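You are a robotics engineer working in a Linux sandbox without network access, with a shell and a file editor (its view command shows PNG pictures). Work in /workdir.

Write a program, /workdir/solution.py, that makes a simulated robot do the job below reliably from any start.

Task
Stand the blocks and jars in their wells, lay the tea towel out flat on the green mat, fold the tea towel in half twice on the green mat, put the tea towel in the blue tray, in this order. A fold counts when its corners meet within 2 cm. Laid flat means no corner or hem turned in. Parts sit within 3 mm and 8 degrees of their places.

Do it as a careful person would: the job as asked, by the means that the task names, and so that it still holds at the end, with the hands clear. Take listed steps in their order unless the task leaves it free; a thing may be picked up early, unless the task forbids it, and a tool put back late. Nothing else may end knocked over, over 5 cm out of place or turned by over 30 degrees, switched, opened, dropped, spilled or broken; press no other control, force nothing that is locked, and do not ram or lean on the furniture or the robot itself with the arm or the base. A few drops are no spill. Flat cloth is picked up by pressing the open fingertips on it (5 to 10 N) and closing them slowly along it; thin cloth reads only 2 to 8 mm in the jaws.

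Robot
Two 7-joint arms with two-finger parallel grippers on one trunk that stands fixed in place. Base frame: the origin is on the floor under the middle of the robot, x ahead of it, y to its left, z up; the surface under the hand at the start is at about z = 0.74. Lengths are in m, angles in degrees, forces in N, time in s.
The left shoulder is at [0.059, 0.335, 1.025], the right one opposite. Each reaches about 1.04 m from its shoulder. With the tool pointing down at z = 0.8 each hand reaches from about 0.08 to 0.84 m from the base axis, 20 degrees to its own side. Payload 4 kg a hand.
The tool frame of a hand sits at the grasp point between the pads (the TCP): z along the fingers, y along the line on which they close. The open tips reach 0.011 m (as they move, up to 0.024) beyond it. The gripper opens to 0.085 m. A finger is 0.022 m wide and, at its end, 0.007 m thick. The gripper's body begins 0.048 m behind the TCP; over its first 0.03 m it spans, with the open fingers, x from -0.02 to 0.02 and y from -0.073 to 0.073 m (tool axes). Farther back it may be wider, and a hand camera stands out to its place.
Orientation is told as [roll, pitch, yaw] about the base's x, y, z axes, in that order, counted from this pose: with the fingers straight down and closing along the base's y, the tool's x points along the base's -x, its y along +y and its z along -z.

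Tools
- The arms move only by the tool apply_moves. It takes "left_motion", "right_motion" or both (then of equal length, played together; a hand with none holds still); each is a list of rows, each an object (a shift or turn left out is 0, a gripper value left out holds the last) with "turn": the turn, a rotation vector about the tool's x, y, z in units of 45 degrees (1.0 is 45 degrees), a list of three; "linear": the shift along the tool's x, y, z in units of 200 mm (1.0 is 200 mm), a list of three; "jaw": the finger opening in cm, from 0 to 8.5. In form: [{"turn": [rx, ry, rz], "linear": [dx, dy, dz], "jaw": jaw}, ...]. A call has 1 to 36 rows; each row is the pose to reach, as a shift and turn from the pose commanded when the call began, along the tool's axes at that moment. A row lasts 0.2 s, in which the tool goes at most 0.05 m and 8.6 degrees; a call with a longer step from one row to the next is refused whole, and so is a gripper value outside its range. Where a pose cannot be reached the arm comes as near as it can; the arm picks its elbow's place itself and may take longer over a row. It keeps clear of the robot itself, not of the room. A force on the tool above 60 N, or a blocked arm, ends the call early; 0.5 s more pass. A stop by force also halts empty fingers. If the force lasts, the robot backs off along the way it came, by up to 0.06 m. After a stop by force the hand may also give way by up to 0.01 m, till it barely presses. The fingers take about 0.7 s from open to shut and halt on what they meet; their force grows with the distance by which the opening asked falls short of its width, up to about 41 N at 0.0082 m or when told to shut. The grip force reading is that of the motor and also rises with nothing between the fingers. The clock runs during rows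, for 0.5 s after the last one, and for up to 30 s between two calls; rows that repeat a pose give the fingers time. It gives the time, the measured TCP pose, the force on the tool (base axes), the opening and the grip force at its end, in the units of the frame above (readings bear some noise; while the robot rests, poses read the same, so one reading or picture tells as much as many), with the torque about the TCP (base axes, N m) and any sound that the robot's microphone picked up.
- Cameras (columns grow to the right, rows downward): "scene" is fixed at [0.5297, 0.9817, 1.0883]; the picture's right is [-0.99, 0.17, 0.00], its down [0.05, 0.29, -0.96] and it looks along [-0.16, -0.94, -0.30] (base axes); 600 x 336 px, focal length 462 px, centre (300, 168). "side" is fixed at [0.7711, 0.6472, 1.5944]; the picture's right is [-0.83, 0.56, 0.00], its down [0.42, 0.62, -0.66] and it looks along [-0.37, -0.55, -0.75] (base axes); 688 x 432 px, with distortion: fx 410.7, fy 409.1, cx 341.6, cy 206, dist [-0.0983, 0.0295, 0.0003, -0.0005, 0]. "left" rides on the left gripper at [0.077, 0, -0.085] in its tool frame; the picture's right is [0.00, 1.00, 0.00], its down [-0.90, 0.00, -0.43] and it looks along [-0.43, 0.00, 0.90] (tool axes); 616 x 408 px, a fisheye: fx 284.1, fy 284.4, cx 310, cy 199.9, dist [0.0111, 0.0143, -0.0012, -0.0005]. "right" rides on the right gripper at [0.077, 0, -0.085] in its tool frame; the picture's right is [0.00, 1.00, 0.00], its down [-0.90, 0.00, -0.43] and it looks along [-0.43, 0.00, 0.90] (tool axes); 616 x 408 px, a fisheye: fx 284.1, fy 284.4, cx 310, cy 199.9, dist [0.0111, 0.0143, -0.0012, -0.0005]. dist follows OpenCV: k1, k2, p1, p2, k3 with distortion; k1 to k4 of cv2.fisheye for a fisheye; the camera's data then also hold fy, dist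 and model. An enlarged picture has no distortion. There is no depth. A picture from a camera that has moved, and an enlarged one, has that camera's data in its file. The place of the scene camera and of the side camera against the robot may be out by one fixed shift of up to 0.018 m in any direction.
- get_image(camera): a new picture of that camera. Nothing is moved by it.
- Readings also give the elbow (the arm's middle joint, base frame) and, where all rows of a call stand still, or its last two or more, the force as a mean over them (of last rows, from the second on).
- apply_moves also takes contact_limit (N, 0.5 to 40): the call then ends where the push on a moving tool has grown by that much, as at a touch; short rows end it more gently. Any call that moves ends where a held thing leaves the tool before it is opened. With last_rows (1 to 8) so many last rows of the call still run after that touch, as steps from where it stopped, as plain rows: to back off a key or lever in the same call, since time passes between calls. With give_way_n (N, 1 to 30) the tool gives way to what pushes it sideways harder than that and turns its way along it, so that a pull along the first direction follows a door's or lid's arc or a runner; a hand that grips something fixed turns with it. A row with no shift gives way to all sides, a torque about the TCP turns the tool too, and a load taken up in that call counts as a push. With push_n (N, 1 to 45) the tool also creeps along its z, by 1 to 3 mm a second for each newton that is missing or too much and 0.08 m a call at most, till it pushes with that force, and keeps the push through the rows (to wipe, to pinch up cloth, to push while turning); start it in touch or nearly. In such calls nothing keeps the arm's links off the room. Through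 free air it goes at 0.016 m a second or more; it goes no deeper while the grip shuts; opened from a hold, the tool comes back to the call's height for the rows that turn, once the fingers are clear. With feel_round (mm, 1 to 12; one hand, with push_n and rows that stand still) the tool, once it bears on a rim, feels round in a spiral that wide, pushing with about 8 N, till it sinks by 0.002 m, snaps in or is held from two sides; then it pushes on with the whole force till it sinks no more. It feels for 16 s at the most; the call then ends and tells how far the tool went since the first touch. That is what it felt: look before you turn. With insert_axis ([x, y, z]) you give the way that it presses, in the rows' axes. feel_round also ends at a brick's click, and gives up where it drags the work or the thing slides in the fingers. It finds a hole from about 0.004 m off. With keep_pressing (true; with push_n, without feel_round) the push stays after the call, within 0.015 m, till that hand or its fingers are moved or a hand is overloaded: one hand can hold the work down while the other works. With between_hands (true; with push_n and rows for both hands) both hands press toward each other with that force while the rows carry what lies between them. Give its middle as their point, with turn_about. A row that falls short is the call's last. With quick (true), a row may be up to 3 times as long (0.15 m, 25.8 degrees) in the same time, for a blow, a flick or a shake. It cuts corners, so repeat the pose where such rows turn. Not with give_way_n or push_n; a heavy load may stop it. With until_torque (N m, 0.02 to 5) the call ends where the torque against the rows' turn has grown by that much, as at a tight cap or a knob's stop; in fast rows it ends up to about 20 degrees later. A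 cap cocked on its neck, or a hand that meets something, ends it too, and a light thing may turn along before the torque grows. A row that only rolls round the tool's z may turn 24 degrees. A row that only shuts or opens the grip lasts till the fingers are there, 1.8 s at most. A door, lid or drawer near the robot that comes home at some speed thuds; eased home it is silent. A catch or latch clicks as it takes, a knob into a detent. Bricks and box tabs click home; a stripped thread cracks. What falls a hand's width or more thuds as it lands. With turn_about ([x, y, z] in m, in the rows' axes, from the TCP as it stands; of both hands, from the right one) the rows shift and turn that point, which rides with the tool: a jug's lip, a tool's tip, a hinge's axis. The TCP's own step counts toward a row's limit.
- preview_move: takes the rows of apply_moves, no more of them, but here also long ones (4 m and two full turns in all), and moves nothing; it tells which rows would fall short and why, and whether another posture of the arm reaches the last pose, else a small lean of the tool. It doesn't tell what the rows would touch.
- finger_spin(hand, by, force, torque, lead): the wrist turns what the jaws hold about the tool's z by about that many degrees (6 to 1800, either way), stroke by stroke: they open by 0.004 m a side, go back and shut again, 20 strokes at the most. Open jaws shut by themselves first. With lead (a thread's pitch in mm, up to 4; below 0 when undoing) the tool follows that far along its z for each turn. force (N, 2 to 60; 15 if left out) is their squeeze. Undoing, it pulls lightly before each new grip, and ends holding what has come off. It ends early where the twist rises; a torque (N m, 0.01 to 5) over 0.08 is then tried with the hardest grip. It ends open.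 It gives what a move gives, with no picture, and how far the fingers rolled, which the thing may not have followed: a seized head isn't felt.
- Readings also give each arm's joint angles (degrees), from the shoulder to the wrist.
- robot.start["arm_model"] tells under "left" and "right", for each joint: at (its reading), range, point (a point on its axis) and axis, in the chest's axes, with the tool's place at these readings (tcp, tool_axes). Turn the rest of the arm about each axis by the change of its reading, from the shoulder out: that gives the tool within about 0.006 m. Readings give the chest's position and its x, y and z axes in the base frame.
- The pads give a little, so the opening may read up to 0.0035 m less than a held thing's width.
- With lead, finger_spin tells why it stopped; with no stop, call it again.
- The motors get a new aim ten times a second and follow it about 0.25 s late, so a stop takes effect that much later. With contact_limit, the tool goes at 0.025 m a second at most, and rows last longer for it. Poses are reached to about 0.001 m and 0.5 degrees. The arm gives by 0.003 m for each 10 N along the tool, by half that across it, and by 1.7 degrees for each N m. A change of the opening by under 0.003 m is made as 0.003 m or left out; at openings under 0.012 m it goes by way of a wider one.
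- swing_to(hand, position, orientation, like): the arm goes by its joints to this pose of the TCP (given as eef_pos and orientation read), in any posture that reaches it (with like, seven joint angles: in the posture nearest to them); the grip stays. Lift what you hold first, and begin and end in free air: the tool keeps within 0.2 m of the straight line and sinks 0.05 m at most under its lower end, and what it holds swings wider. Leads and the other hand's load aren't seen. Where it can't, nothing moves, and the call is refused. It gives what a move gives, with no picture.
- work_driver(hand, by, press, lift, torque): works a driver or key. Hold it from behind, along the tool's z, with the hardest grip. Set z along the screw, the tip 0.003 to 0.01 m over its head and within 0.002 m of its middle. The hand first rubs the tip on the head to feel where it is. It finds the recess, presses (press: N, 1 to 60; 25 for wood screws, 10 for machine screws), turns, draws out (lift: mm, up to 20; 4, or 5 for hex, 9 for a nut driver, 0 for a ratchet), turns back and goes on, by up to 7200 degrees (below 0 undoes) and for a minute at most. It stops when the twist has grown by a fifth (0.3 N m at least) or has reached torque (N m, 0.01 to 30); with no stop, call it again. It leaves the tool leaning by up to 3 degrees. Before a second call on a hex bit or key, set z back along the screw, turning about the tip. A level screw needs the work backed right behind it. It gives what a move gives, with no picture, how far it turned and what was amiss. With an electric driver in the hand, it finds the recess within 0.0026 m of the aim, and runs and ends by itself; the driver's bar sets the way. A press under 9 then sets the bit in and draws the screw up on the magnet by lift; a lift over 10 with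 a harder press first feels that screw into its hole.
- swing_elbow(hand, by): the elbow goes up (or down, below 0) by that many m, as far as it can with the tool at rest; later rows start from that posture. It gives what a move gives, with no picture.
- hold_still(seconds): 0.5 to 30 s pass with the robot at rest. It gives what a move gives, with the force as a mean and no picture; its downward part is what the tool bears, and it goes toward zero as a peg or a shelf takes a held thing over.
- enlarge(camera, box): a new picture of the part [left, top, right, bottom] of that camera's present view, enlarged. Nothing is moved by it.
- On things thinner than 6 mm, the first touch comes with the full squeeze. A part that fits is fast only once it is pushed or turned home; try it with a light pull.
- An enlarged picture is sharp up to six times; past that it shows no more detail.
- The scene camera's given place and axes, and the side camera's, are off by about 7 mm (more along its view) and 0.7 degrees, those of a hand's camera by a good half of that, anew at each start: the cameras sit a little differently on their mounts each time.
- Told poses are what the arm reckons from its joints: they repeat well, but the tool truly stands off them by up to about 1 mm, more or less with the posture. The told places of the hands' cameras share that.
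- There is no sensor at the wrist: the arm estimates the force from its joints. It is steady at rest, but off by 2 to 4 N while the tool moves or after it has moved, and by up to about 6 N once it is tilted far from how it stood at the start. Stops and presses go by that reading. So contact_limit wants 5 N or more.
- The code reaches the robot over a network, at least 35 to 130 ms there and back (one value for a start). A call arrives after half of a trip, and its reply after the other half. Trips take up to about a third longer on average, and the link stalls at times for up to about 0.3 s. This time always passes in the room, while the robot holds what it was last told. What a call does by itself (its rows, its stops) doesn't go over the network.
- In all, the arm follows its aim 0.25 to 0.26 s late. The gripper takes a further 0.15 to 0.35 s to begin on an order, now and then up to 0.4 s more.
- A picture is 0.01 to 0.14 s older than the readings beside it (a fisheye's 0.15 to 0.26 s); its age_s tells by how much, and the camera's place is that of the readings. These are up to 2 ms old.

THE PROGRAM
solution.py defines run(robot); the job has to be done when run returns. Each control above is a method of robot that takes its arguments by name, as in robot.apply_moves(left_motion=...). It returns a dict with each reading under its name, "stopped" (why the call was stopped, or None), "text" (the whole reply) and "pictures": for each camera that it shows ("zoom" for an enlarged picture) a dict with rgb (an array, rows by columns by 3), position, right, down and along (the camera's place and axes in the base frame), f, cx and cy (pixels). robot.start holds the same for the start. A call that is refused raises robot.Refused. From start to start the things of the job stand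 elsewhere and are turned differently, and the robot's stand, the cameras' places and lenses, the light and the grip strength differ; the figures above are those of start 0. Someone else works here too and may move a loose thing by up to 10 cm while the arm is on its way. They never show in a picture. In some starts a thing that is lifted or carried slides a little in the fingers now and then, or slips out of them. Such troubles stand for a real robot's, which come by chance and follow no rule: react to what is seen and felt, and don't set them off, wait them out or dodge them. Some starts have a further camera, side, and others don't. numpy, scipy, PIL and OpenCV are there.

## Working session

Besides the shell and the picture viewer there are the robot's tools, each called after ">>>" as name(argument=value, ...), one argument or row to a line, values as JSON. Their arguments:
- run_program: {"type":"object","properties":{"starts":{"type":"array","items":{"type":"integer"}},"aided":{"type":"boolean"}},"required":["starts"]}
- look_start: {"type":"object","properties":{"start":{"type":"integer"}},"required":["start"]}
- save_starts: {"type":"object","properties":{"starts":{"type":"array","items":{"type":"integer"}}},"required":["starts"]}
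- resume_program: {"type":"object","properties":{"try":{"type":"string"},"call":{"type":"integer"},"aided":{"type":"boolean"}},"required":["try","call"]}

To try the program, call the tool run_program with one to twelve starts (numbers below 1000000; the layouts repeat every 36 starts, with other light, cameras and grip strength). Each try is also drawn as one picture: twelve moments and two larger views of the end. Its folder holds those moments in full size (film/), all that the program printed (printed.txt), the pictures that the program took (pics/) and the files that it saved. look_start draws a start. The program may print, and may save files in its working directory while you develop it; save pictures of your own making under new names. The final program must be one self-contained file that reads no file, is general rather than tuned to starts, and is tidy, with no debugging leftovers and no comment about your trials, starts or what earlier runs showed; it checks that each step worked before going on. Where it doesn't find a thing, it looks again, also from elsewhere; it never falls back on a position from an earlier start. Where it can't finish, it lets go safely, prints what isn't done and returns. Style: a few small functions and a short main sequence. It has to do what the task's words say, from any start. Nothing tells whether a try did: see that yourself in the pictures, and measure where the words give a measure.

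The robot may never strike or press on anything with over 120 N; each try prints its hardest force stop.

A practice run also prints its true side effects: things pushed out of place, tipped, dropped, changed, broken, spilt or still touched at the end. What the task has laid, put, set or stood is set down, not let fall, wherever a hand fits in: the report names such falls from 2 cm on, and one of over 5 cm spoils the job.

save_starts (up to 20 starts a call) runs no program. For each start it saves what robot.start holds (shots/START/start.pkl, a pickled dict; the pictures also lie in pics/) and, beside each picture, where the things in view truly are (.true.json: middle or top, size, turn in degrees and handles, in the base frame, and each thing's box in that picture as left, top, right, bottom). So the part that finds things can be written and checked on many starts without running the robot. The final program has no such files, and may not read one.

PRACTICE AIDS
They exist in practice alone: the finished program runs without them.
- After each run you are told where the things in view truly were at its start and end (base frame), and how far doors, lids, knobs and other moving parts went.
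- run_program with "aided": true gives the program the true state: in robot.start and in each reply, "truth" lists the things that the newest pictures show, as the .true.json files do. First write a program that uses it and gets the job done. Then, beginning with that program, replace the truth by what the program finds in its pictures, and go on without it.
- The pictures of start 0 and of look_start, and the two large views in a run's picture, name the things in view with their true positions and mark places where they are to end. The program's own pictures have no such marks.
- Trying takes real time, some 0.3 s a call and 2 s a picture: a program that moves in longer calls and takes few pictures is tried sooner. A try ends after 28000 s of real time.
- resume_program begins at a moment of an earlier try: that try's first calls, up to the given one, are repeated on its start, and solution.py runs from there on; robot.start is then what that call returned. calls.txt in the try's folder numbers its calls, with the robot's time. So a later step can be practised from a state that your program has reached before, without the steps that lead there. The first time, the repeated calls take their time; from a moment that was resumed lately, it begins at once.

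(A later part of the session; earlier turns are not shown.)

```bash
cd /workdir; cat src/dev.py src/e7.py; cat lib.sh; cat /tmp/b.py; cat src/off.py
```

```text
# ======== dev only
import time, pickle, os, sys
def log(*a):
    with open('log.txt','a') as f: print(*[np.round(x,4).tolist() if isinstance(x,np.ndarray) else (round(x,4) if isinstance(x,float) else x) for x in a], file=f)
class Spy:
    def __init__(s, robot): s._r=robot; s.start=robot.start; s.Refused=robot.Refused; s.n=0
    def __getattr__(s, name):
        def f(**kw):
            t=time.time(); s.n+=1
            try: out=getattr(s._r,name)(**kw)
            except s.Refused as e:
                log('#',s.n,name,'REFUSED',e); raise
            extra=[l[:150] for l in out['text'].split('\n') if 'short' in l or 'sound' in l or 'felt' in l]
            hs=[h for h in HANDS if h+'_motion' in kw or kw.get('hand')==h]
            st=' | '.join('%s %s %s F%s w%.4f g%.0f e%s'%(h[0],out[h+'_eef_pos'],out[h+'_orientation'],out[h+'_ft_force'],out[h+'_width'],out[h+'_grip_force'],np.round(out[h+'_elbow'],2).tolist()) for h in hs).replace(', ',' ')
            log('#',s.n,name if name!='apply_moves' else 'mv','%.0fs'%(time.time()-t),out.get('time_s') or '',st,(out.get('stopped') or '')[:70],extra or '')
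            s.last=out
            return out
        return f
def start_arms(robot):
    a=Arms(Spy(robot))
    if 'left_eef_pos' not in robot.start or robot.start['time_s']>0:
        a.rest()
        for h,s in (('left',-1),('right',1)):
            az=heading(a.pose(h).pos[:2]-SHOULDER[h][:2]); a.yaw[h]=az-180+s*(-1)*0+ (a.reading[h+'_joint angles'][6]*s)
    return a
def truth_towel(a, cam='side'):
    o=a.robot.get_image(camera=cam)
    t=[t for t in o['truth'] if t['name']=='tea towel'][0]
    log('TOWEL',t['own_corners'],t['lies_open'],t['top_z']); return np.array(t['own_corners'])
def dbg_truth(w, tag=''):
    if 'truth' not in w.arms.robot.start: return
    o=w.arms.robot.get_image(camera='side' if 'side' in w.arms.robot.start['pictures'] else 'scene')
    for t in o.get('truth',[]):
        if t['name']=='tea towel': log('TOWEL',tag,str((np.array(t['own_corners'])*1000).round().astype(int).tolist()).replace(', ',' '),t['lies_open'],t['top_z'])
def draw_towel(t):
    im=np.clip(t.top.rgb,0,255).astype(np.uint8)[...,::-1].copy(); px=lambda p: tuple(((p-t.top.corner)*1000).round().astype(int).tolist())
    cv2.polylines(im,[((t.rim-t.top.corner)*1000).round().astype(np.int32)],True,(255,0,255),1)
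    for k in t.tips:
        cv2.circle(im,px(k.place),6,(0,0,255) if k.is_corner else (255,0,0),2); cv2.line(im,px(k.place),px(k.place+0.03*k.hem),(0,255,255),1)
    for a,b in t.long_hems()[:1]: cv2.line(im,px(a.place),px(b.place),(255,255,0),1)
    return im.transpose(1,0,2)[::-1,::-1][20:-10,50:-80].copy()
def dbg_towel(w,t):
    n=w.arms.robot.n; cv2.imwrite('t%03d.jpg'%n,draw_towel(t))
    log('SEE',n,'area %.2f'%(t.area/TOWEL_LONG/TOWEL_SHORT),'tips',[round(float(k.likeness),2) for k in t.tips],'motifs',len(t.motifs),'hems',[(round(h.fault*1000),round(h.length*1000)) for h in t.spread_hems()],'cut' if t.is_cut_off else '')
    for x in w.arms.robot.last.get('truth',[]):
        if x['name']=='tea towel':
            c=np.array(x['own_corners'])*1000; d=lambda i,j:int(np.linalg.norm(c[i]-c[j]))
            log('TOWEL',str(c.round().astype(int).tolist()).replace(', ',' '),x['lies_open'],x['top_z'],'| 01',d(0,1),'23',d(2,3),'12',d(1,2),'30',d(3,0))
def draw_things(view,things):
    im=np.clip(view.rgb,0,255).astype(np.uint8)[...,::-1].copy(); im[view.clear<0.5]//=2
    for t in things:
        _,_,px,n=t.model.sighted(view,t.axes[None],t.place[None])
        for p,q in zip(px,n):
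            d=left_of(q)*2; cv2.line(im,tuple(np.int32((p-d)*16).tolist()),tuple(np.int32((p+d)*16).tolist()),(255,0,0),1,cv2.LINE_AA,4)
    return im
def dbg_parts(w,tag,parts,views,prior=None):
    n=w.arms.robot.n; cv2.imwrite('p%03d_%s.jpg'%(n,tag),np.hstack([cv2.resize(draw_things(v,parts),(616,616)) for v in views]))
    T=[t for t in w.arms.robot.last.get('truth',[]) if 'ink' in t['name'] or t['name'].endswith('block')]
    pickle.dump(dict(views=[({k:v for k,v in x.picture.items() if k!='rgb'},) for x in views],mount=w.eye.mount,gain=w.eye.gain,tool=w.arms.pose(HAND).__dict__,width=w.arms.width(HAND),parts=[(p.kind.name,p.axes,p.place) for p in parts],holder=(w.holder.axes,w.holder.place),truth=T),open('p%03d_%s.pkl'%(n,tag),'wb'))
    if tag=='wells': return
    if not parts: log(tag,n,'nothing')
    for p in parts:
        c=p.point([-0.0057*(p.kind.period==120)*-1,0,0.021 if p.kind.is_jar else 0.02]); s='%s %d %s tilt %.0f sc %.2f'%(tag,n,p.kind.name[:5],p.tilt,p.score(views))
        if T:
            q=min(T,key=lambda t:np.linalg.norm(t['centre']-c))
            s+=' | %s tilt %d d %s yaw %.1f'%(q['name'][:5],q['tilt'],((c-q['centre'])*1000).round(1).tolist(),wrap(heading(p.axes[:,0])-q['yaw'],30))
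        if prior: A=w.arms.pose(HAND).axes; s+=' | slid %s %s'%((A.T@(p.point(UP*HEAD_HEIGHT)-prior.point(UP*HEAD_HEIGHT))*1000).round(1).tolist(),np.degrees(A.T@Rotation.from_matrix(p.axes@prior.axes.T).as_rotvec()).round(1).tolist())
        log(s)
START=int(os.getcwd().split('start')[-1]); K=START//36
VAR={'inset':0.029 if START%2 else 0.017, 'width':0.04 if K==2 else 0.05, 'land':0.012 if START%2 else 0.0, 'steps':7}
def run(robot):
    arms=start_arms(robot)
    try:
        if K==0:
            eye=Eye(arms,'left'); park(arms,'right')
            mat=eye.calibrate(eye.find_mat([(0.5, 0.1), (0.45, 0.4), (0.45, -0.15)]), 0.02, STATIONS["left"])
            global SEARCH_SPOTS; SEARCH_SPOTS=SEARCH_SPOTS[:3]
            return PartsWork(arms,eye,mat).fill_wells()
        eyes,mat=set_up_eyes(arms); w=TowelWork(arms,eyes,mat); log(VAR)
        t=w.flatten(); log('== FLAT'); w.fold_across(t); t=w.survey(); log('== FOLD1'); w.fold_again(t); w.survey(); log('== FOLD2'); w.into_tray()
    except Exception as e:
        import traceback; log(traceback.format_exc()[-500:])
cd /workdir; cat src/core.py src/vision.py src/seeing.py $(ls src/parts.py 2>/dev/null) src/towel.py > /tmp/lib.py; echo "def log(*a): print(*a)" >> /tmp/lib.py; cat src/off.py >> /tmp/lib.py
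cat >> /tmp/lib.py <<'F'
def draw(view,things,im=None,z=1):
    im=bgr(view.rgb) if im is None else im
    im[view.clear<0.5]//=2
    im=cv2.resize(im,None,fx=z,fy=z,interpolation=cv2.INTER_CUBIC)
    for t in things:
        _,_,px,n=t.model.sighted(view,t.axes[None],t.place[None])
        for p,q in zip((px+0.5)*z-0.5,n):
            d=left_of(q)*1.5*z**0.5; cv2.line(im,tuple(np.int32((p-d)*16).tolist()),tuple(np.int32((p+d)*16).tolist()),(255,0,0),1,cv2.LINE_AA,4)
    return im
def oview(d,C): return View(d,*C,hand_boxes(pose_from(d['tool'],d['axes'],0),WIDE)[:4])
F
import sys,re; sys.path[:0]=['/workdir','/tmp']
from lib import *
for r in sorted(glob.glob('runs/019_*')):
    L=open(r+'/log.txt').read(); cal=re.search(r'CAL (\[.*?\]) (\[.*?\])',L); a,b=eval(cal[1]),eval(cal[2]); mount=np.r_[np.radians(a),b[:3]]; mat=Mat(np.array(b[3:5]),b[5])
    Z=sorted(glob.glob(r+'/pics/*zoom.png')); gain=balanced(pic(Z[0])); gain=(gain.rgb.mean((0,1))/gain.picture['rgb'].mean((0,1)))
    ns=[int(x) for x in re.findall(r'^# (\d+) enlarge',L,re.M)]
    for m in re.finditer(r'SEE (\d+) area (\S+).*\nTOWEL (\[\[.*?\]\]) (\S+) .*\| (.*)',L):
        if float(m[2])<0.75: continue
        t=Towel(View(pic(Z[ns.index(int(m[1]))]),mount,gain),mat); H=t.spread_hems()
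        c=np.array(eval(m[3].replace(' ',',')))[:,:2]/1000
        print(r[9:],m[1],m[4],m[5],'|',len(t.motifs),[round(k.likeness,2).item() for k in t.tips],[(round(h.fault*1000),round(h.length*1000),[round(np.linalg.norm(c-e.place,axis=1).min()*1000) for e in h.ends]) for h in H])
# offline helpers
import pickle,glob,json,sys,time,cv2,numpy as np
from mont import mont
np.set_printoptions(precision=4,suppress=True,linewidth=200)
def load(run):
    D=pickle.load(open(run+'/data.pkl','rb')); files=sorted(glob.glob(run+'/pics/*zoom.png'))
    tags=[k for k in D if not k.startswith('truth')]
    for k,f in zip(tags,files): D[k]['rgb']=cv2.imread(f)[...,::-1].copy()
    return D
def pic(f):
    d=json.load(open(f[:-4]+'.json')); d={k:np.array(v) if isinstance(v,list) else v for k,v in d.items()}; d['rgb']=cv2.imread(f)[...,::-1].copy(); return d
RUNS=sorted(r[:-9] for r in glob.glob('runs/01[34]_*/data.pkl'))
def bgr(x): return np.clip(x,0,255).astype(np.uint8)[...,::-1].copy()
def show(top): return bgr(top.rgb).transpose(1,0,2)[::-1,::-1].copy()   # x up, y left
def spx(top,xy):
    p=(np.asarray(xy)[:2]-top.corner)*1000; return (int(round(top.rgb.shape[0]-1-p[1])),int(round(top.rgb.shape[1]-1-p[0])))
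def balanced(p,mount=np.zeros(6)):
    v=View(p); return View(p,mount,MAT_COLOUR/np.median(v.rgb[green_patch(v)],0))
def dbg(f):
    d=pickle.load(open(f,'rb')); run=f.rsplit('/',1)[0]
    if run not in _P: _P[run]=[(x,np.array(json.load(open(x))['position'])) for x in sorted(glob.glob(run+'/pics/*zoom.json'))]
    V=[]; tool=Pose(**d['tool'])
    for (p,) in d['views']:
        x=min(_P[run],key=lambda e:np.linalg.norm(e[1]-p['position'])+1e-4*abs(json.load(open(e[0]))['cx']-p['cx']) if np.linalg.norm(e[1]-p['position'])<0.001 else 9)[0]
        p=dict(p,rgb=cv2.imread(x[:-5]+'.png')[...,::-1].copy())
        A=np.column_stack([p[k] for k in ('right','down','along')])@np.array([[0,-.9,-.43],[1,0,0],[0,-.43,.9]]).T
        t=pose_from(p['position']-A@[0.077,0,-0.085],A,0) if len(d['views'])>1 else tool
        V.append(View(p,d['mount'],d['gain'],hand_boxes(t,d['width'])[:4]))
    K={k.name:k for k in KINDS}
    d.update(views=V,tool=tool,parts=[Thing(K[n].model,a,p,K[n]) for n,a,p in d['parts']],holder=Thing(holder_model(WELLS),*d['holder']))
    return d
_P={}
```

```bash
cd /workdir; for s in 36 39 46 49 74 81 94 97; do R=runs/021_start$s; echo "--- $R"; grep -v "^#" $R/log.txt | grep -v "^CAL\|^{" | cut -c1-190; done
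```

```text
--- runs/021_start36
SEE 30 area 0.24 tips [1.01, 0.24, 0.55, 0.05, -0.38, 0.68] motifs 5 hems [] 
TOWEL [[566 -49 741] [603 98 741] [464 170 741] [493 39 741]] 0.24 0.817 | 01 151 23 134 12 156 30 114
SEE 42 area 0.33 tips [-0.83, 0.09, 0.65] motifs 4 hems [] cut
TOWEL [[486 -140 1002] [478 33 741] [436 120 741] [463 -152 789]] 0.23 1.029 | 01 313 23 277 12 96 30 214
taut 0.3943 [0.0, -0.8, -1.5] [-1.2, 3.0, 1.3]
SEE 58 area 0.71 tips [-1.14, -0.96, -0.81, -0.11, 1.08, 1.15, -0.2, -0.38, -0.62, -1.5] motifs 8 hems [] cut
TOWEL [[378 -138 743] [450 247 746] [429 324 749] [600 -85 742]] 0.63 0.768 | 01 391 23 443 12 79 30 228
TROUBLE the towel's next corner does not show
== mishap
SEE 67 area 0.65 tips [0.06, 1.09, 1.15, 0.18] motifs 9 hems [] 
TOWEL [[380 -150 748] [450 247 746] [429 324 749] [600 -85 742]] 0.63 0.768 | 01 403 23 443 12 79 30 229
taut 0.3615 [-0.5, -3.6, -2.5] [-1.2, 2.8, 0.8]
== lay
SEE 87 area 0.96 tips [1.15, 1.14, 0.87, 1.15] motifs 15 hems [(9, 451), (14, 432)] 
TOWEL [[383 -157 741] [398 294 743] [691 283 741] [696 -148 742]] 0.96 0.756 | 01 451 23 431 12 293 30 313
== slide
SEE 101 area 1.00 tips [1.15, 1.15, 1.15, 1.15] motifs 15 hems [(7, 457), (11, 439)] 
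TOWEL [[345 -160 741] [345 297 743] [655 289 741] [661 -151 741]] 1.0 0.756 | 01 457 23 440 12 310 30 316
== slide
SEE 115 area 1.01 tips [1.15, 1.15, 1.15, 1.15] motifs 15 hems [(7, 454), (11, 441)] 
TOWEL [[304 -158 741] [307 298 743] [618 289 741] [621 -152 741]] 0.99 0.756 | 01 456 23 441 12 311 30 317
taut 0.3712 [-2.9, -3.1, -1.2] [0.7, 2.2, -1.8]
== lay
SEE 135 area 1.01 tips [1.15, 1.15, 1.15, 1.15] motifs 15 hems [(10, 454), (8, 447)] 
TOWEL [[343 -148 741] [341 308 741] [651 302 741] [656 -144 742]] 0.99 0.753 | 01 456 23 446 12 310 30 313
== slide
SEE 149 area 1.01 tips [1.15, 1.15, 1.15, 1.15] motifs 15 hems [(8, 452), (4, 451)] 
TOWEL [[376 -152 741] [379 303 741] [692 301 741] [692 -151 742]] 1.0 0.75 | 01 455 23 452 12 313 30 316
== slide
Traceback (most recent call last):
  File "solution.py", line 1692, in run
    t=w.flatten(); log('== FLAT'); w.fold_across(t); t=w.survey(); log('== FOLD1'); w.fold_again(t); w.survey(); log('== FOLD2'); w.into_tray()
  File "solution.py", line 1525, in flatten
    raise Trouble("the towel does not lie flat")
<run_path>.Trouble: the towel does not lie flat

--- runs/021_start39
SEE 30 area 0.26 tips [1.01, 0.6, 0.05, -0.91, -0.11] motifs 4 hems [] 
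TOWEL [[467 -78 741] [512 65 741] [387 152 741] [380 -1 743]] 0.26 0.813 | 01 149 23 153 12 152 30 116
SEE 42 area 0.31 tips [-0.62, 0.08, 1.03] motifs 2 hems [] cut
TOWEL [[468 -138 1001] [474 83 752] [459 131 741] [458 -143 821]] 0.22 1.03 | 01 332 23 285 12 51 30 180
taut 0.4798 [-1.4, -3.5, -0.2] [-0.1, 2.8, 0.0]
SEE 58 area 0.58 tips [0.0, -1.16, 0.0, -0.65, 0.0, -0.52, -0.1, 0.13, 1.15, 1.15, -0.83, -0.19, -0.22] motifs 8 hems [] cut
TOWEL [[278 -182 748] [448 143 743] [250 328 741] [453 -34 744]] 0.51 0.764 | 01 366 23 415 12 270 30 229
taut 0.3486 [-3.3, -4.4, -0.1] [-0.3, 2.2, 0.2]
== pull
SEE 77 area 0.45 tips [0.45, -0.19, 1.07, 0.31] motifs 6 hems [] 
TOWEL [[587 -138 741] [609 289 743] [297 253 741] [497 110 741]] 0.46 0.766 | 01 427 23 245 12 314 30 263
SEE 89 area 0.27 tips [0.0, -1.04, -0.31, 0.96, 0.77, -0.11] motifs 3 hems [] cut
TOWEL [[496 122 741] [459 269 999] [484 245 760] [495 226 781]] 0.24 1.031 | 01 299 23 30 12 241 30 111
taut 0.3826 [-1.3, -2.9, -0.3] [-0.4, 2.5, 1.2]
SEE 105 area 0.50 tips [-0.39, -0.84, 0.0, 0.05, -0.64, 0.03, -1.43, 1.15, 0.37] motifs 4 hems [] 
TOWEL [[341 -108 741] [271 250 741] [498 212 741] [304 22 768]] 0.47 0.768 | 01 364 23 272 12 230 30 137
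TROUBLE the towel's next corner does not show
== mishap
SEE 113 area 0.49 tips [-0.48, -0.09, -0.7, -0.57, -0.07, 1.15, 0.71] motifs 5 hems [] 
TOWEL [[341 -108 741] [273 256 750] [498 212 741] [304 22 767]] 0.47 0.773 | 01 370 23 272 12 229 30 137
SEE 125 area 0.31 tips [-0.43, 0.07, 0.45, -0.64] motifs 4 hems [] 
TOWEL [[356 2 742] [425 317 758] [464 273 999] [468 68 741]] 0.22 1.03 | 01 322 23 329 12 248 30 130
taut 0.4054 [-1.0, -1.4, -1.4] [-1.1, 2.5, 0.7]
SEE 141 area 0.58 tips [-1.44, 0.0, 0.07, 0.0, 0.03, 1.14, 0.14] motifs 8 hems [] 
TOWEL [[233 -147 741] [488 203 741] [270 285 742] [361 -107 753]] 0.55 0.773 | 01 433 23 402 12 232 30 134
TROUBLE the towel's next corner does not show
== mishap
SEE 149 area 0.56 tips [0.0, -0.84, -1.42, 0.23, -0.32, 1.13, -0.04] motifs 7 hems [] 
TOWEL [[233 -147 741] [488 203 741] [269 298 741] [361 -107 753]] 0.55 0.773 | 01 433 23 415 12 238 30 134
SEE 161 area 0.36 tips [0.0, 0.88, 1.02, 0.0] motifs 4 hems [] 
TOWEL [[522 72 746] [459 268 1000] [491 341 766] [424 60 763]] 0.29 1.03 | 01 326 23 288 12 247 30 100
taut 0.4797 [-1.5, -1.6, -0.7] [-1.0, 1.6, 1.3]
SEE 178 area 0.54 tips [-0.45, 0.06, -0.03, 0.05, 1.15, 0.58] motifs 6 hems [] 
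TOWEL [[470 -36 749] [262 317 741] [360 198 741] [277 -146 768]] 0.51 0.772 | 01 409 23 354 12 154 30 222
taut 0.3528 [-1.7, -2.7, -1.4] [-0.6, 2.6, 1.2]
== pull
SEE 197 area 0.97 tips [1.15, 1.15, 0.77, 1.15] motifs 15 hems [(3, 450), (21, 437)] 
TOWEL [[605 -146 743] [587 293 741] [285 281 742] [302 -168 741]] 0.96 0.755 | 01 439 23 449 12 302 30 303
== slide
SEE 211 area 0.99 tips [1.15, 1.15, 1.06, 1.13] motifs 15 hems [(3, 453), (14, 437)] 
TOWEL [[576 -151 744] [578 286 743] [263 290 741] [264 -164 741]] 0.97 0.752 | 01 437 23 454 12 315 30 312
== slide
SEE 225 area 0.99 tips [1.15, 1.15, 1.02, 1.14] motifs 15 hems [(3, 456), (14, 438)] 
TOWEL [[552 -151 744] [555 287 743] [240 295 741] [240 -162 741]] 0.99 0.752 | 01 438 23 457 12 315 30 312
taut 0.3739 [-2.6, -3.2, -1.0] [-0.9, 2.9, 0.5]
== lay
Traceback (most recent call last):
  File "solution.py", line 1692, in run
    t=w.flatten(); log('== FLAT'); w.fold_across(t); t=w.survey(); log('== FOLD1'); w.fold_again(t); w.survey(); log('== FOLD2'); w.into_tray()
  File "solution.py", line 1525, in flatten
    raise Trouble("the towel does not lie flat")
<run_path>.Trouble: the towel does not lie flat

--- runs/021_start46
SEE 30 area 0.26 tips [0.53, -0.18, -0.22, 1.02] motifs 5 hems [] 
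TOWEL [[584 -1 741] [591 135 742] [438 196 741] [463 69 741]] 0.25 0.818 | 01 136 23 129 12 164 30 139
SEE 42 area 0.31 tips [-0.26, 0.0, 0.4, 0.0, -0.41, -0.19] motifs 2 hems [] cut
TOWEL [[496 -135 1003] [502 -16 742] [415 177 751] [454 -156 766]] 0.19 1.03 | 01 286 23 335 12 211 30 241
taut 0.4777 [-1.1, -1.7, 1.3] [-0.4, 4.9, -0.3]
SEE 58 area 0.61 tips [-0.25, -1.4, -1.13, 0.42, 1.15, 0.92, -0.53, -0.81, -0.06, -0.2] motifs 7 hems [] cut
TOWEL [[429 -173 741] [618 127 743] [387 324 744] [605 -30 741]] 0.55 0.766 | 01 354 23 415 12 303 30 226
taut 0.3626 [-1.2, -1.1, 0.3] [-0.4, 1.2, 0.4]
== pull
SEE 76 area 0.90 tips [1.15, 1.13, 0.3, -0.7] motifs 14 hems [] 
TOWEL [[739 -180 741] [745 271 743] [503 234 741] [453 -154 752]] 0.89 0.768 | 01 451 23 391 12 244 30 287
SEE 88 area 0.35 tips [-0.35, -1.45, 0.0, 1.0, -0.56] motifs 4 hems [] cut
TOWEL [[466 -128 751] [594 143 744] [472 0 741] [476 -131 998]] 0.27 1.029 | 01 299 23 288 12 187 30 247
taut 0.4366 [0.7, -3.6, 1.3] [-1.0, 4.3, -0.8]
SEE 104 area 0.52 tips [0.29, 1.15, 1.15, 0.01, -0.21] motifs 6 hems [] cut
TOWEL [[552 -51 748] [763 247 745] [601 226 743] [745 -160 746]] 0.51 0.772 | 01 365 23 411 12 163 30 221
taut 0.3704 [0.2, -2.4, 3.0] [0.1, 4.1, 0.1]
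== pull
SEE 122 area 0.99 tips [0.75, 1.15, 1.1, 1.1] motifs 15 hems [(4, 451), (12, 450)] 
TOWEL [[705 -160 743] [679 288 743] [371 271 742] [398 -175 748]] 0.98 0.75 | 01 448 23 446 12 308 30 307
== slide
SEE 136 area 1.00 tips [0.95, 1.15, 1.09, 1.13] motifs 15 hems [(2, 454), (12, 449)] 
TOWEL [[666 -160 743] [667 290 743] [356 294 742] [359 -158 748]] 1.0 0.75 | 01 450 23 452 12 311 30 307
== slide
SEE 150 area 1.00 tips [1.15, 1.15, 1.09, 1.14] motifs 15 hems [(1, 457), (12, 451)] 
TOWEL [[664 -159 743] [665 291 743] [355 297 742] [358 -157 749]] 1.0 0.75 | 01 450 23 454 12 310 30 306
taut 0.3717 [-0.7, -0.9, 1.6] [0.6, 4.1, 0.7]
== lay
SEE 170 area 1.00 tips [0.96, 1.15, 1.12, 1.15] motifs 15 hems [(3, 452), (10, 450)] 
TOWEL [[711 -161 743] [683 289 743] [375 272 744] [401 -175 748]] 0.99 0.75 | 01 450 23 447 12 308 30 310
== slide
SEE 184 area 1.01 tips [1.06, -1.25, 1.15, 1.11, 1.15] motifs 15 hems [(1, 455), (10, 451)] 
TOWEL [[668 -161 743] [667 291 743] [355 295 742] [359 -158 749]] 1.0 0.75 | 01 452 23 453 12 312 30 309
== slide
Traceback (most recent call last):
  File "solution.py", line 1692, in run
    t=w.flatten(); log('== FLAT'); w.fold_across(t); t=w.survey(); log('== FOLD1'); w.fold_again(t); w.survey(); log('== FOLD2'); w.into_tray()
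  File "solution.py", line 1525, in flatten
    raise Trouble("the towel does not lie flat")
<run_path>.Trouble: the towel does not lie flat

--- runs/021_start49
SEE 30 area 0.26 tips [1.0, 0.97, -0.06, -0.86, -0.03, 0.42] motifs 4 hems [] 
TOWEL [[498 27 741] [531 187 741] [402 264 741] [405 152 741]] 0.26 0.811 | 01 163 23 112 12 150 30 155
SEE 41 area 0.39 tips [0.5, -0.59, -0.47, 0.0] motifs 4 hems [] cut
TOWEL [[548 90 741] [506 346 741] [465 323 970] [469 217 741]] 0.26 1.03 | 01 259 23 252 12 233 30 149
taut 0.4017 [0.2, -2.2, 4.0] [0.3, 4.0, -0.9]
SEE 57 area 0.60 tips [-1.15, 1.15, -0.53, -0.38, 1.02, 0.0] motifs 6 hems [] cut
TOWEL [[704 -134 761] [465 222 741] [673 328 745] [589 -25 750]] 0.58 0.775 | 01 429 23 362 12 233 30 158
TROUBLE the towel's next corner does not show
== mishap
SEE 65 area 0.60 tips [-1.24, 1.15, -0.24, -0.85, 1.04] motifs 8 hems [] 
TOWEL [[704 -135 761] [465 222 741] [677 349 749] [589 -25 750]] 0.59 0.775 | 01 430 23 384 12 247 30 159
SEE 77 area 0.29 tips [-1.11, 0.92, -0.04, -0.21] motifs 4 hems [] cut
TOWEL [[403 129 746] [460 320 998] [431 358 768] [433 168 743]] 0.24 1.03 | 01 321 23 191 12 234 30 49
taut 0.4443 [-0.6, -5.1, 1.3] [-1.3, 2.7, -1.2]
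SEE 93 area 0.48 tips [0.05, 1.15, 0.0, 0.11, 0.18] motifs 6 hems [] cut
TOWEL [[547 -24 748] [690 350 741] [562 252 741] [682 -85 749]] 0.47 0.767 | 01 400 23 357 12 161 30 148
taut 0.3704 [0.5, -5.4, 1.7] [-0.9, 2.6, -0.5]
== pull
SEE 112 area 1.00 tips [1.11, -0.87, 1.15, 1.07] motifs 16 hems [] 
TOWEL [[335 -136 743] [310 311 741] [620 326 741] [636 -114 741]] 0.99 0.754 | 01 447 23 440 12 310 30 301
taut 0.3589 [0.4, -1.3, 2.2] [-0.8, 2.6, -0.7]
== lay
SEE 133 area 0.97 tips [1.05, 1.15, 0.63, 0.88] motifs 15 hems [(9, 453), (9, 443)] 
TOWEL [[405 -137 744] [382 316 741] [690 326 741] [699 -120 741]] 0.97 0.754 | 01 453 23 446 12 308 30 294
== slide
SEE 147 area 1.01 tips [1.15, 1.15, 1.15, 1.15] motifs 15 hems [(8, 454), (3, 452)] 
TOWEL [[347 -107 742] [347 349 741] [665 344 741] [656 -109 741]] 1.0 0.748 | 01 456 23 453 12 318 30 309
== slide
SEE 161 area 1.01 tips [1.15, 1.15, 1.15, 1.15] motifs 15 hems [(6, 451), (3, 454)] 
TOWEL [[381 -105 743] [377 346 741] [695 346 741] [694 -109 741]] 1.0 0.748 | 01 451 23 455 12 318 30 313
== slide
SEE 175 area 1.01 tips [1.15, 1.15, 1.15, 1.15] motifs 15 hems [(5, 453), (2, 454)] 
TOWEL [[348 -112 743] [345 343 741] [663 344 741] [662 -110 741]] 1.0 0.746 | 01 455 23 454 12 318 30 314
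== None
== FLAT
fold1 aims [0.6475, 0.1159] [0.3578, 0.1161]
SEE 194 area 0.52 tips [0.5, 1.15, 1.15, 0.5] motifs 9 hems [] 
TOWEL [[341 169 741] [342 174 743] [660 171 744] [658 166 743]] 0.5 0.755 | 01 5 23 5 12 318 30 317
== FOLD1
fold2 aims [0.4998, 0.1577] [0.4958, -0.0388] [[0.5834, -0.0507], [0.3999, -0.0486], [0.4969, -0.047], [0.5877, 0.0287], [0.4105, 0.0303], [0.4946, 0.03], [0.5007, 0.1148], [0.5854, 0.1136],
SEE 213 area 0.27 tips [-0.25, 0.08, 1.15, 0.5] motifs 3 hems [] 
TOWEL [[527 185 742] [513 190 741] [528 192 746] [530 186 746]] 0.26 0.765 | 01 14 23 6 12 15 30 5
== FOLD2
TRAY [0.4357, -0.2898] (212.73489379882812, 282.7080993652344) 2.6026
SEE 217 area 0.27 tips [-0.48, 0.1, 1.15, 0.5] motifs 3 hems [] 
TOWEL [[527 185 742] [513 190 741] [528 192 746] [530 186 746]] 0.26 0.765 | 01 14 23 6 12 15 30 5
TOWEL tray pinch [[522 180 742] [508 186 741] [506 189 744] [522 177 749]] 0.22 0.768
TOWEL tray laid [[468 -195 745] [412 -196 745] [486 -178 750] [505 -193 746]] 0.21 0.773
TOWEL end [[477 -194 745] [425 -196 745] [504 -180 751] [520 -193 747]] 0.24 0.771
--- runs/021_start74
SEE 30 area 0.24 tips [0.12, 0.58, -0.52, -0.07, -0.12, 0.36, 0.0] motifs 3 hems [] 
TOWEL [[577 -88 741] [580 77 741] [445 108 741] [500 -67 741]] 0.23 0.813 | 01 165 23 183 12 138 30 79
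== pull
SEE 46 area 0.35 tips [0.28, -0.49, -0.73, 0.23, 0.12, -0.29, 0.0] motifs 7 hems [] 
TOWEL [[478 -90 741] [533 234 741] [573 198 752] [526 3 750]] 0.34 0.788 | 01 328 23 200 12 54 30 105
== pull
SEE 63 area 0.43 tips [0.05, 0.0, -0.81, 0.56] motifs 7 hems [] 
TOWEL [[608 -123 741] [488 -11 741] [508 150 742] [472 -160 747]] 0.41 0.788 | 01 164 23 312 12 162 30 141
== pull
SEE 80 area 0.24 tips [-0.05, 0.03, 1.0, 0.11, 0.67, -0.08, 0.0] motifs 5 hems [] 
TOWEL [[626 -108 741] [504 -119 742] [517 5 749] [501 -173 741]] 0.22 0.797 | 01 122 23 178 12 124 30 140
SEE 92 area 0.29 tips [0.0, -0.11, 0.5] motifs 4 hems [] cut
TOWEL [[548 59 741] [494 229 931] [499 240 1015] [483 39 747]] 0.21 1.034 | 01 260 23 335 12 84 30 68
taut 0.3437 [0.2, -3.7, 0.5] [0.3, 4.9, 0.9]
SEE 108 area 0.35 tips [-0.06, 0.0, 0.0, -0.19, 0.18, 0.56, 0.51] motifs 6 hems [] cut
TOWEL [[472 -136 746] [466 145 744] [430 210 745] [527 -161 743]] 0.33 0.78 | 01 281 23 383 12 74 30 60
TROUBLE the towel's next corner does not show
== mishap
SEE 116 area 0.35 tips [-1.17, -1.38, 0.27, 0.53, 0.56, 0.81] motifs 6 hems [] 
TOWEL [[473 -135 746] [472 144 746] [430 224 750] [527 -161 743]] 0.33 0.781 | 01 279 23 397 12 90 30 60
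SEE 128 area 0.29 tips [-0.44, 0.08, 1.0, 0.05] motifs 2 hems [] cut
TOWEL [[474 -161 1005] [480 -89 745] [491 45 748] [463 -220 778]] 0.21 1.03 | 01 269 23 268 12 134 30 234
taut 0.3843 [0.5, -2.5, -0.2] [-1.0, 2.6, 2.8]
SEE 144 area 0.64 tips [-1.0, -0.12, -0.46, -0.94, 0.28, 1.15, -0.14, -0.27, -0.74, -1.36, 0.0] motifs 9 hems [] cut
TOWEL [[397 -152 745] [512 157 743] [438 259 755] [620 -136 743]] 0.54 0.768 | 01 329 23 435 12 126 30 223
TROUBLE the towel's next corner does not show
== mishap
SEE 153 area 0.58 tips [-0.23, -0.3, 0.39, 1.15] motifs 10 hems [] 
TOWEL [[401 -153 745] [512 157 743] [438 259 755] [620 -136 743]] 0.55 0.769 | 01 329 23 435 12 126 30 219
SEE 165 area 0.44 tips [-0.25, 1.15, -0.08, -0.96, -0.71, 0.0, -0.55] motifs 8 hems [] cut
TOWEL [[411 -213 770] [411 100 746] [493 24 745] [488 -187 1003]] 0.32 1.028 | 01 313 23 333 12 111 30 246
taut 0.4788 [0.8, -1.5, 0.2] [-2.2, 2.1, 1.5]
SEE 181 area 0.67 tips [-1.36, 0.0, -1.16, 0.04, 0.0, 0.03, 0.83, 1.15, 1.1, -0.83, -0.2, -0.24, -0.06] motifs 11 hems [] cut
TOWEL [[608 -77 741] [413 284 741] [660 103 750] [416 -227 742]] 0.58 0.766 | 01 410 23 410 12 306 30 243
taut 0.3669 [0.9, -3.2, -0.6] [-0.1, 1.9, 1.2]
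== pull
SEE 199 area 0.98 tips [1.12, 1.0, 1.03, 1.15] motifs 15 hems [(10, 446), (9, 440)] 
TOWEL [[461 -191 750] [431 253 741] [742 268 743] [762 -172 746]] 0.97 0.753 | 01 445 23 440 12 311 30 301
== slide
Traceback (most recent call last):
  File "solution.py", line 1692, in run
    t=w.flatten(); log('== FLAT'); w.fold_across(t); t=w.survey(); log('== FOLD1'); w.fold_again(t); w.survey(); log('== FOLD2'); w.into_tray()
  File "solution.py", line 1525, in flatten
    raise Trouble("the towel does not lie flat")
<run_path>.Trouble: the towel does not lie flat

--- runs/021_start81
SEE 30 area 0.28 tips [1.0, 0.01, -0.46, 0.81, 0.02, -0.43, -0.41, 0.13] motifs 6 hems [] 
TOWEL [[452 -8 741] [509 159 741] [403 249 741] [387 127 743]] 0.27 0.808 | 01 176 23 123 12 139 30 149
SEE 41 area 0.28 tips [-0.09, 0.0, 0.0] motifs 3 hems [] cut
TOWEL [[464 9 743] [531 387 746] [464 350 1018] [453 268 741]] 0.22 1.03 | 01 383 23 289 12 282 30 259
taut 0.4712 [-0.9, -3.5, -0.1] [1.3, 2.4, -1.1]
SEE 57 area 0.53 tips [-0.87, 1.15, 1.15, -0.55, -0.35] motifs 8 hems [] cut
TOWEL [[716 -88 744] [493 255 745] [711 383 752] [506 94 741]] 0.55 0.77 | 01 409 23 354 12 252 30 277
taut 0.3377 [-0.9, -3.0, -0.8] [0.6, 0.3, -0.8]
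== pull
SEE 76 area 0.92 tips [0.7, 1.15, 0.98, -0.6] motifs 15 hems [(44, 423), (17, 443)] 
TOWEL [[525 -64 750] [527 376 741] [247 336 749] [229 -47 741]] 0.9 0.765 | 01 440 23 383 12 282 30 296
taut 0.3614 [0.3, -2.7, 0.4] [0.4, 0.9, -0.6]
== lay
SEE 97 area 0.99 tips [1.15, 1.15, 1.15, 1.15] motifs 15 hems [(3, 450), (10, 449)] 
TOWEL [[608 -75 745] [605 374 741] [298 380 741] [301 -71 741]] 0.97 0.748 | 01 449 23 451 12 307 30 307
== slide
SEE 111 area 1.01 tips [1.15, 1.15, 1.15, 1.15] motifs 15 hems [(1, 455), (9, 448)] 
TOWEL [[590 -73 745] [589 374 741] [275 381 741] [276 -74 741]] 1.0 0.747 | 01 447 23 455 12 314 30 314
== slide
SEE 125 area 1.01 tips [1.15, 1.15, 1.15, 1.15] motifs 15 hems [(1, 455), (8, 448)] 
TOWEL [[567 -72 745] [566 376 741] [251 381 741] [253 -74 741]] 1.0 0.747 | 01 448 23 455 12 315 30 314
taut 0.3693 [2.1, -2.0, 0.6] [0.3, 0.4, -1.6]
== lay
SEE 146 area 0.99 tips [0.83, 1.15, 1.15, 1.15] motifs 15 hems [(5, 452), (7, 449)] 
TOWEL [[532 -71 745] [534 376 741] [223 380 748] [228 -69 741]] 0.98 0.749 | 01 447 23 449 12 311 30 304
== slide
SEE 160 area 1.01 tips [0.59, 1.15, 1.15, 1.15] motifs 15 hems [(3, 455), (7, 448)] 
TOWEL [[519 -75 745] [524 372 741] [208 379 746] [207 -77 741]] 1.0 0.748 | 01 447 23 456 12 316 30 312
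== slide
Traceback (most recent call last):
  File "solution.py", line 1692, in run
    t=w.flatten(); log('== FLAT'); w.fold_across(t); t=w.survey(); log('== FOLD1'); w.fold_again(t); w.survey(); log('== FOLD2'); w.into_tray()
  File "solution.py", line 1525, in flatten
    raise Trouble("the towel does not lie flat")
<run_path>.Trouble: the towel does not lie flat

--- runs/021_start94
SEE 30 area 0.25 tips [0.26, -0.38, -0.17, 0.5, -0.46, -0.07, 0.14] motifs 2 hems [] 
TOWEL [[652 -9 741] [728 104 742] [623 228 741] [599 97 741]] 0.24 0.814 | 01 136 23 133 12 162 30 118
== pull
SEE 46 area 0.28 tips [-0.0, 0.01, 0.35, -0.05, 0.66] motifs 4 hems [] 
TOWEL [[516 -126 745] [600 245 741] [615 190 754] [485 -10 747]] 0.27 0.793 | 01 380 23 238 12 58 30 120
== pull
SEE 63 area 0.27 tips [0.3, 0.6, 1.01, 0.06] motifs 2 hems [] 
TOWEL [[646 -177 741] [595 -35 741] [622 138 743] [599 -153 741]] 0.26 0.792 | 01 150 23 291 12 175 30 52
SEE 75 area 0.26 tips [0.2, -1.03, 0.0, -0.03, 0.5] motifs 3 hems [] 
TOWEL [[569 194 989] [448 83 749] [592 23 741] [459 231 741]] 0.19 1.029 | 01 290 23 246 12 156 30 273
taut 0.3715 [-1.2, -3.7, 1.0] [-0.7, 2.8, -1.5]
SEE 91 area 0.44 tips [-0.99, 0.0, -1.28, -1.32, -0.19, -1.08, -0.88, 0.56, 0.54, -0.24] motifs 10 hems [] 
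TOWEL [[494 160 754] [603 -49 741] [512 -167 741] [631 102 741]] 0.39 0.777 | 01 236 23 294 12 149 30 149
TROUBLE the towel's next corner does not show
== mishap
SEE 99 area 0.41 tips [0.42, 0.62, -0.06, 0.7, 0.46] motifs 6 hems [] 
TOWEL [[484 133 765] [603 -49 741] [514 -168 741] [631 102 741]] 0.39 0.774 | 01 218 23 294 12 148 30 152
== pull
SEE 116 area 0.31 tips [0.08, 0.1, -0.0, 0.91] motifs 6 hems [] 
TOWEL [[500 171 741] [562 -201 745] [708 -178 762] [518 20 743]] 0.31 0.798 | 01 377 23 275 12 148 30 152
SEE 128 area 0.34 tips [0.04, -0.0, -0.4, -0.51] motifs 5 hems [] cut
TOWEL [[580 -86 749] [450 204 773] [538 224 1003] [529 15 748]] 0.28 1.029 | 01 318 23 329 12 247 30 113
taut 0.4784 [-0.3, -1.7, 0.3] [-0.4, 1.8, -0.8]
SEE 144 area 0.59 tips [-0.9, 0.0, 0.01, -0.77, -0.64, -0.05, 1.14, 1.15, -0.51] motifs 9 hems [] 
TOWEL [[460 -235 749] [676 135 745] [471 261 742] [657 -54 741]] 0.53 0.767 | 01 428 23 365 12 240 30 267
taut 0.3624 [-0.3, -1.0, 0.9] [-0.4, 2.4, -0.3]
== pull
SEE 162 area 0.43 tips [-0.86, 0.46, 0.48, 0.01] motifs 5 hems [] 
TOWEL [[537 -195 748] [651 -13 741] [782 234 741] [782 -192 741]] 0.43 0.766 | 01 214 23 426 12 279 30 245
== pull
SEE 178 area 0.34 tips [-0.21, 0.03, 0.86, -0.62] motifs 3 hems [] 
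TOWEL [[622 -152 756] [496 182 741] [641 209 757] [535 -52 755]] 0.31 0.791 | 01 357 23 281 12 148 30 132
SEE 190 area 0.30 tips [-0.75, -0.43, -0.0, -0.49, 0.0, -0.37] motifs 3 hems [] cut
TOWEL [[645 91 749] [507 -168 797] [546 -179 1023] [503 4 741]] 0.22 1.038 | 01 297 23 338 12 229 30 166
taut 0.4731 [-0.5, -3.5, 1.0] [-2.2, 4.8, -1.8]
SEE 206 area 0.45 tips [-1.5, -1.05, -0.26, -0.47, 1.15, 1.05, -1.48] motifs 5 hems [] 
TOWEL [[482 263 750] [612 -89 741] [476 -215 755] [647 111 750]] 0.43 0.769 | 01 375 23 368 12 185 30 224
taut 0.3771 [-1.5, -1.3, 0.9] [-0.9, 2.6, 0.5]
== pull
Traceback (most recent call last):
  File "solution.py", line 1692, in run
    t=w.flatten(); log('== FLAT'); w.fold_across(t); t=w.survey(); log('== FOLD1'); w.fold_again(t); w.survey(); log('== FOLD2'); w.into_tray()
  File "solution.py", line 1525, in flatten
    raise Trouble("the towel does not lie flat")
<run_path>.Trouble: the towel does not lie flat

--- runs/021_start97
SEE 30 area 0.25 tips [1.0, -0.15, 0.61, 0.02, 0.23, -0.17, 0.84] motifs 6 hems [] 
TOWEL [[580 -59 741] [588 97 742] [431 138 741] [478 -1 744]] 0.25 0.819 | 01 156 23 146 12 162 30 117
SEE 42 area 0.42 tips [-0.33, 1.15, -0.24] motifs 4 hems [] cut
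TOWEL [[492 -141 772] [570 116 743] [488 -38 741] [490 -132 1022]] 0.29 1.037 | 01 270 23 296 12 174 30 250
taut 0.4121 [0.2, -3.1, -1.6] [1.6, 1.5, 0.7]
SEE 58 area 0.55 tips [0.0, 1.14, 1.15, 1.0, -0.35, -0.76] motifs 8 hems [] cut
TOWEL [[490 -72 743] [698 318 741] [560 198 746] [722 -133 753]] 0.55 0.769 | 01 442 23 368 12 182 30 240
taut 0.3368 [0.1, -2.1, -1.3] [0.1, -1.6, 1.1]
== pull
SEE 77 area 0.90 tips [1.15, 1.15, 1.13, 0.35] motifs 15 hems [(47, 414), (10, 441)] 
TOWEL [[591 -186 741] [644 254 743] [331 291 741] [363 -102 743]] 0.9 0.764 | 01 443 23 394 12 315 30 242
taut 0.3671 [-2.1, -2.6, -3.2] [0.6, 2.3, 0.9]
== lay
SEE 98 area 0.97 tips [1.15, 1.13, 1.14] motifs 15 hems [(30, 432), (12, 446)] 
TOWEL [[716 -149 742] [698 298 742] [391 288 741] [440 -117 743]] 0.96 0.753 | 01 447 23 407 12 307 30 277
== slide
SEE 112 area 0.99 tips [0.47, 1.15, 1.15, 1.15] motifs 15 hems [(27, 429), (11, 452)] 
TOWEL [[743 -157 741] [743 296 742] [429 295 741] [459 -110 741]] 0.99 0.751 | 01 453 23 406 12 314 30 287
== slide
SEE 126 area 0.99 tips [0.35, 1.15, 1.15, 1.15] motifs 15 hems [(27, 422), (10, 453)] 
TOWEL [[744 -157 741] [743 297 742] [429 295 741] [459 -110 741]] 0.99 0.751 | 01 454 23 406 12 314 30 288
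taut 0.3625 [0.4, -2.3, -0.2] [0.8, 2.0, 1.3]
== lay
SEE 147 area 0.99 tips [1.15, 1.15, 1.15, 1.15] motifs 15 hems [(6, 448), (10, 449)] 
TOWEL [[706 -155 741] [705 296 742] [395 300 741] [393 -148 741]] 0.98 0.748 | 01 451 23 448 12 310 30 313
== slide
SEE 161 area 1.00 tips [1.15, 1.15, 1.15, 1.15] motifs 15 hems [(2, 454), (7, 449)] 
TOWEL [[663 -159 741] [663 293 742] [348 298 741] [346 -157 741]] 1.0 0.747 | 01 452 23 455 12 315 30 317
== slide
Traceback (most recent call last):
  File "solution.py", line 1692, in run
    t=w.flatten(); log('== FLAT'); w.fold_across(t); t=w.survey(); log('== FOLD1'); w.fold_again(t); w.survey(); log('== FOLD2'); w.into_tray()
  File "solution.py", line 1525, in flatten
    raise Trouble("the towel does not lie flat")
<run_path>.Trouble: the towel does not lie flat
```

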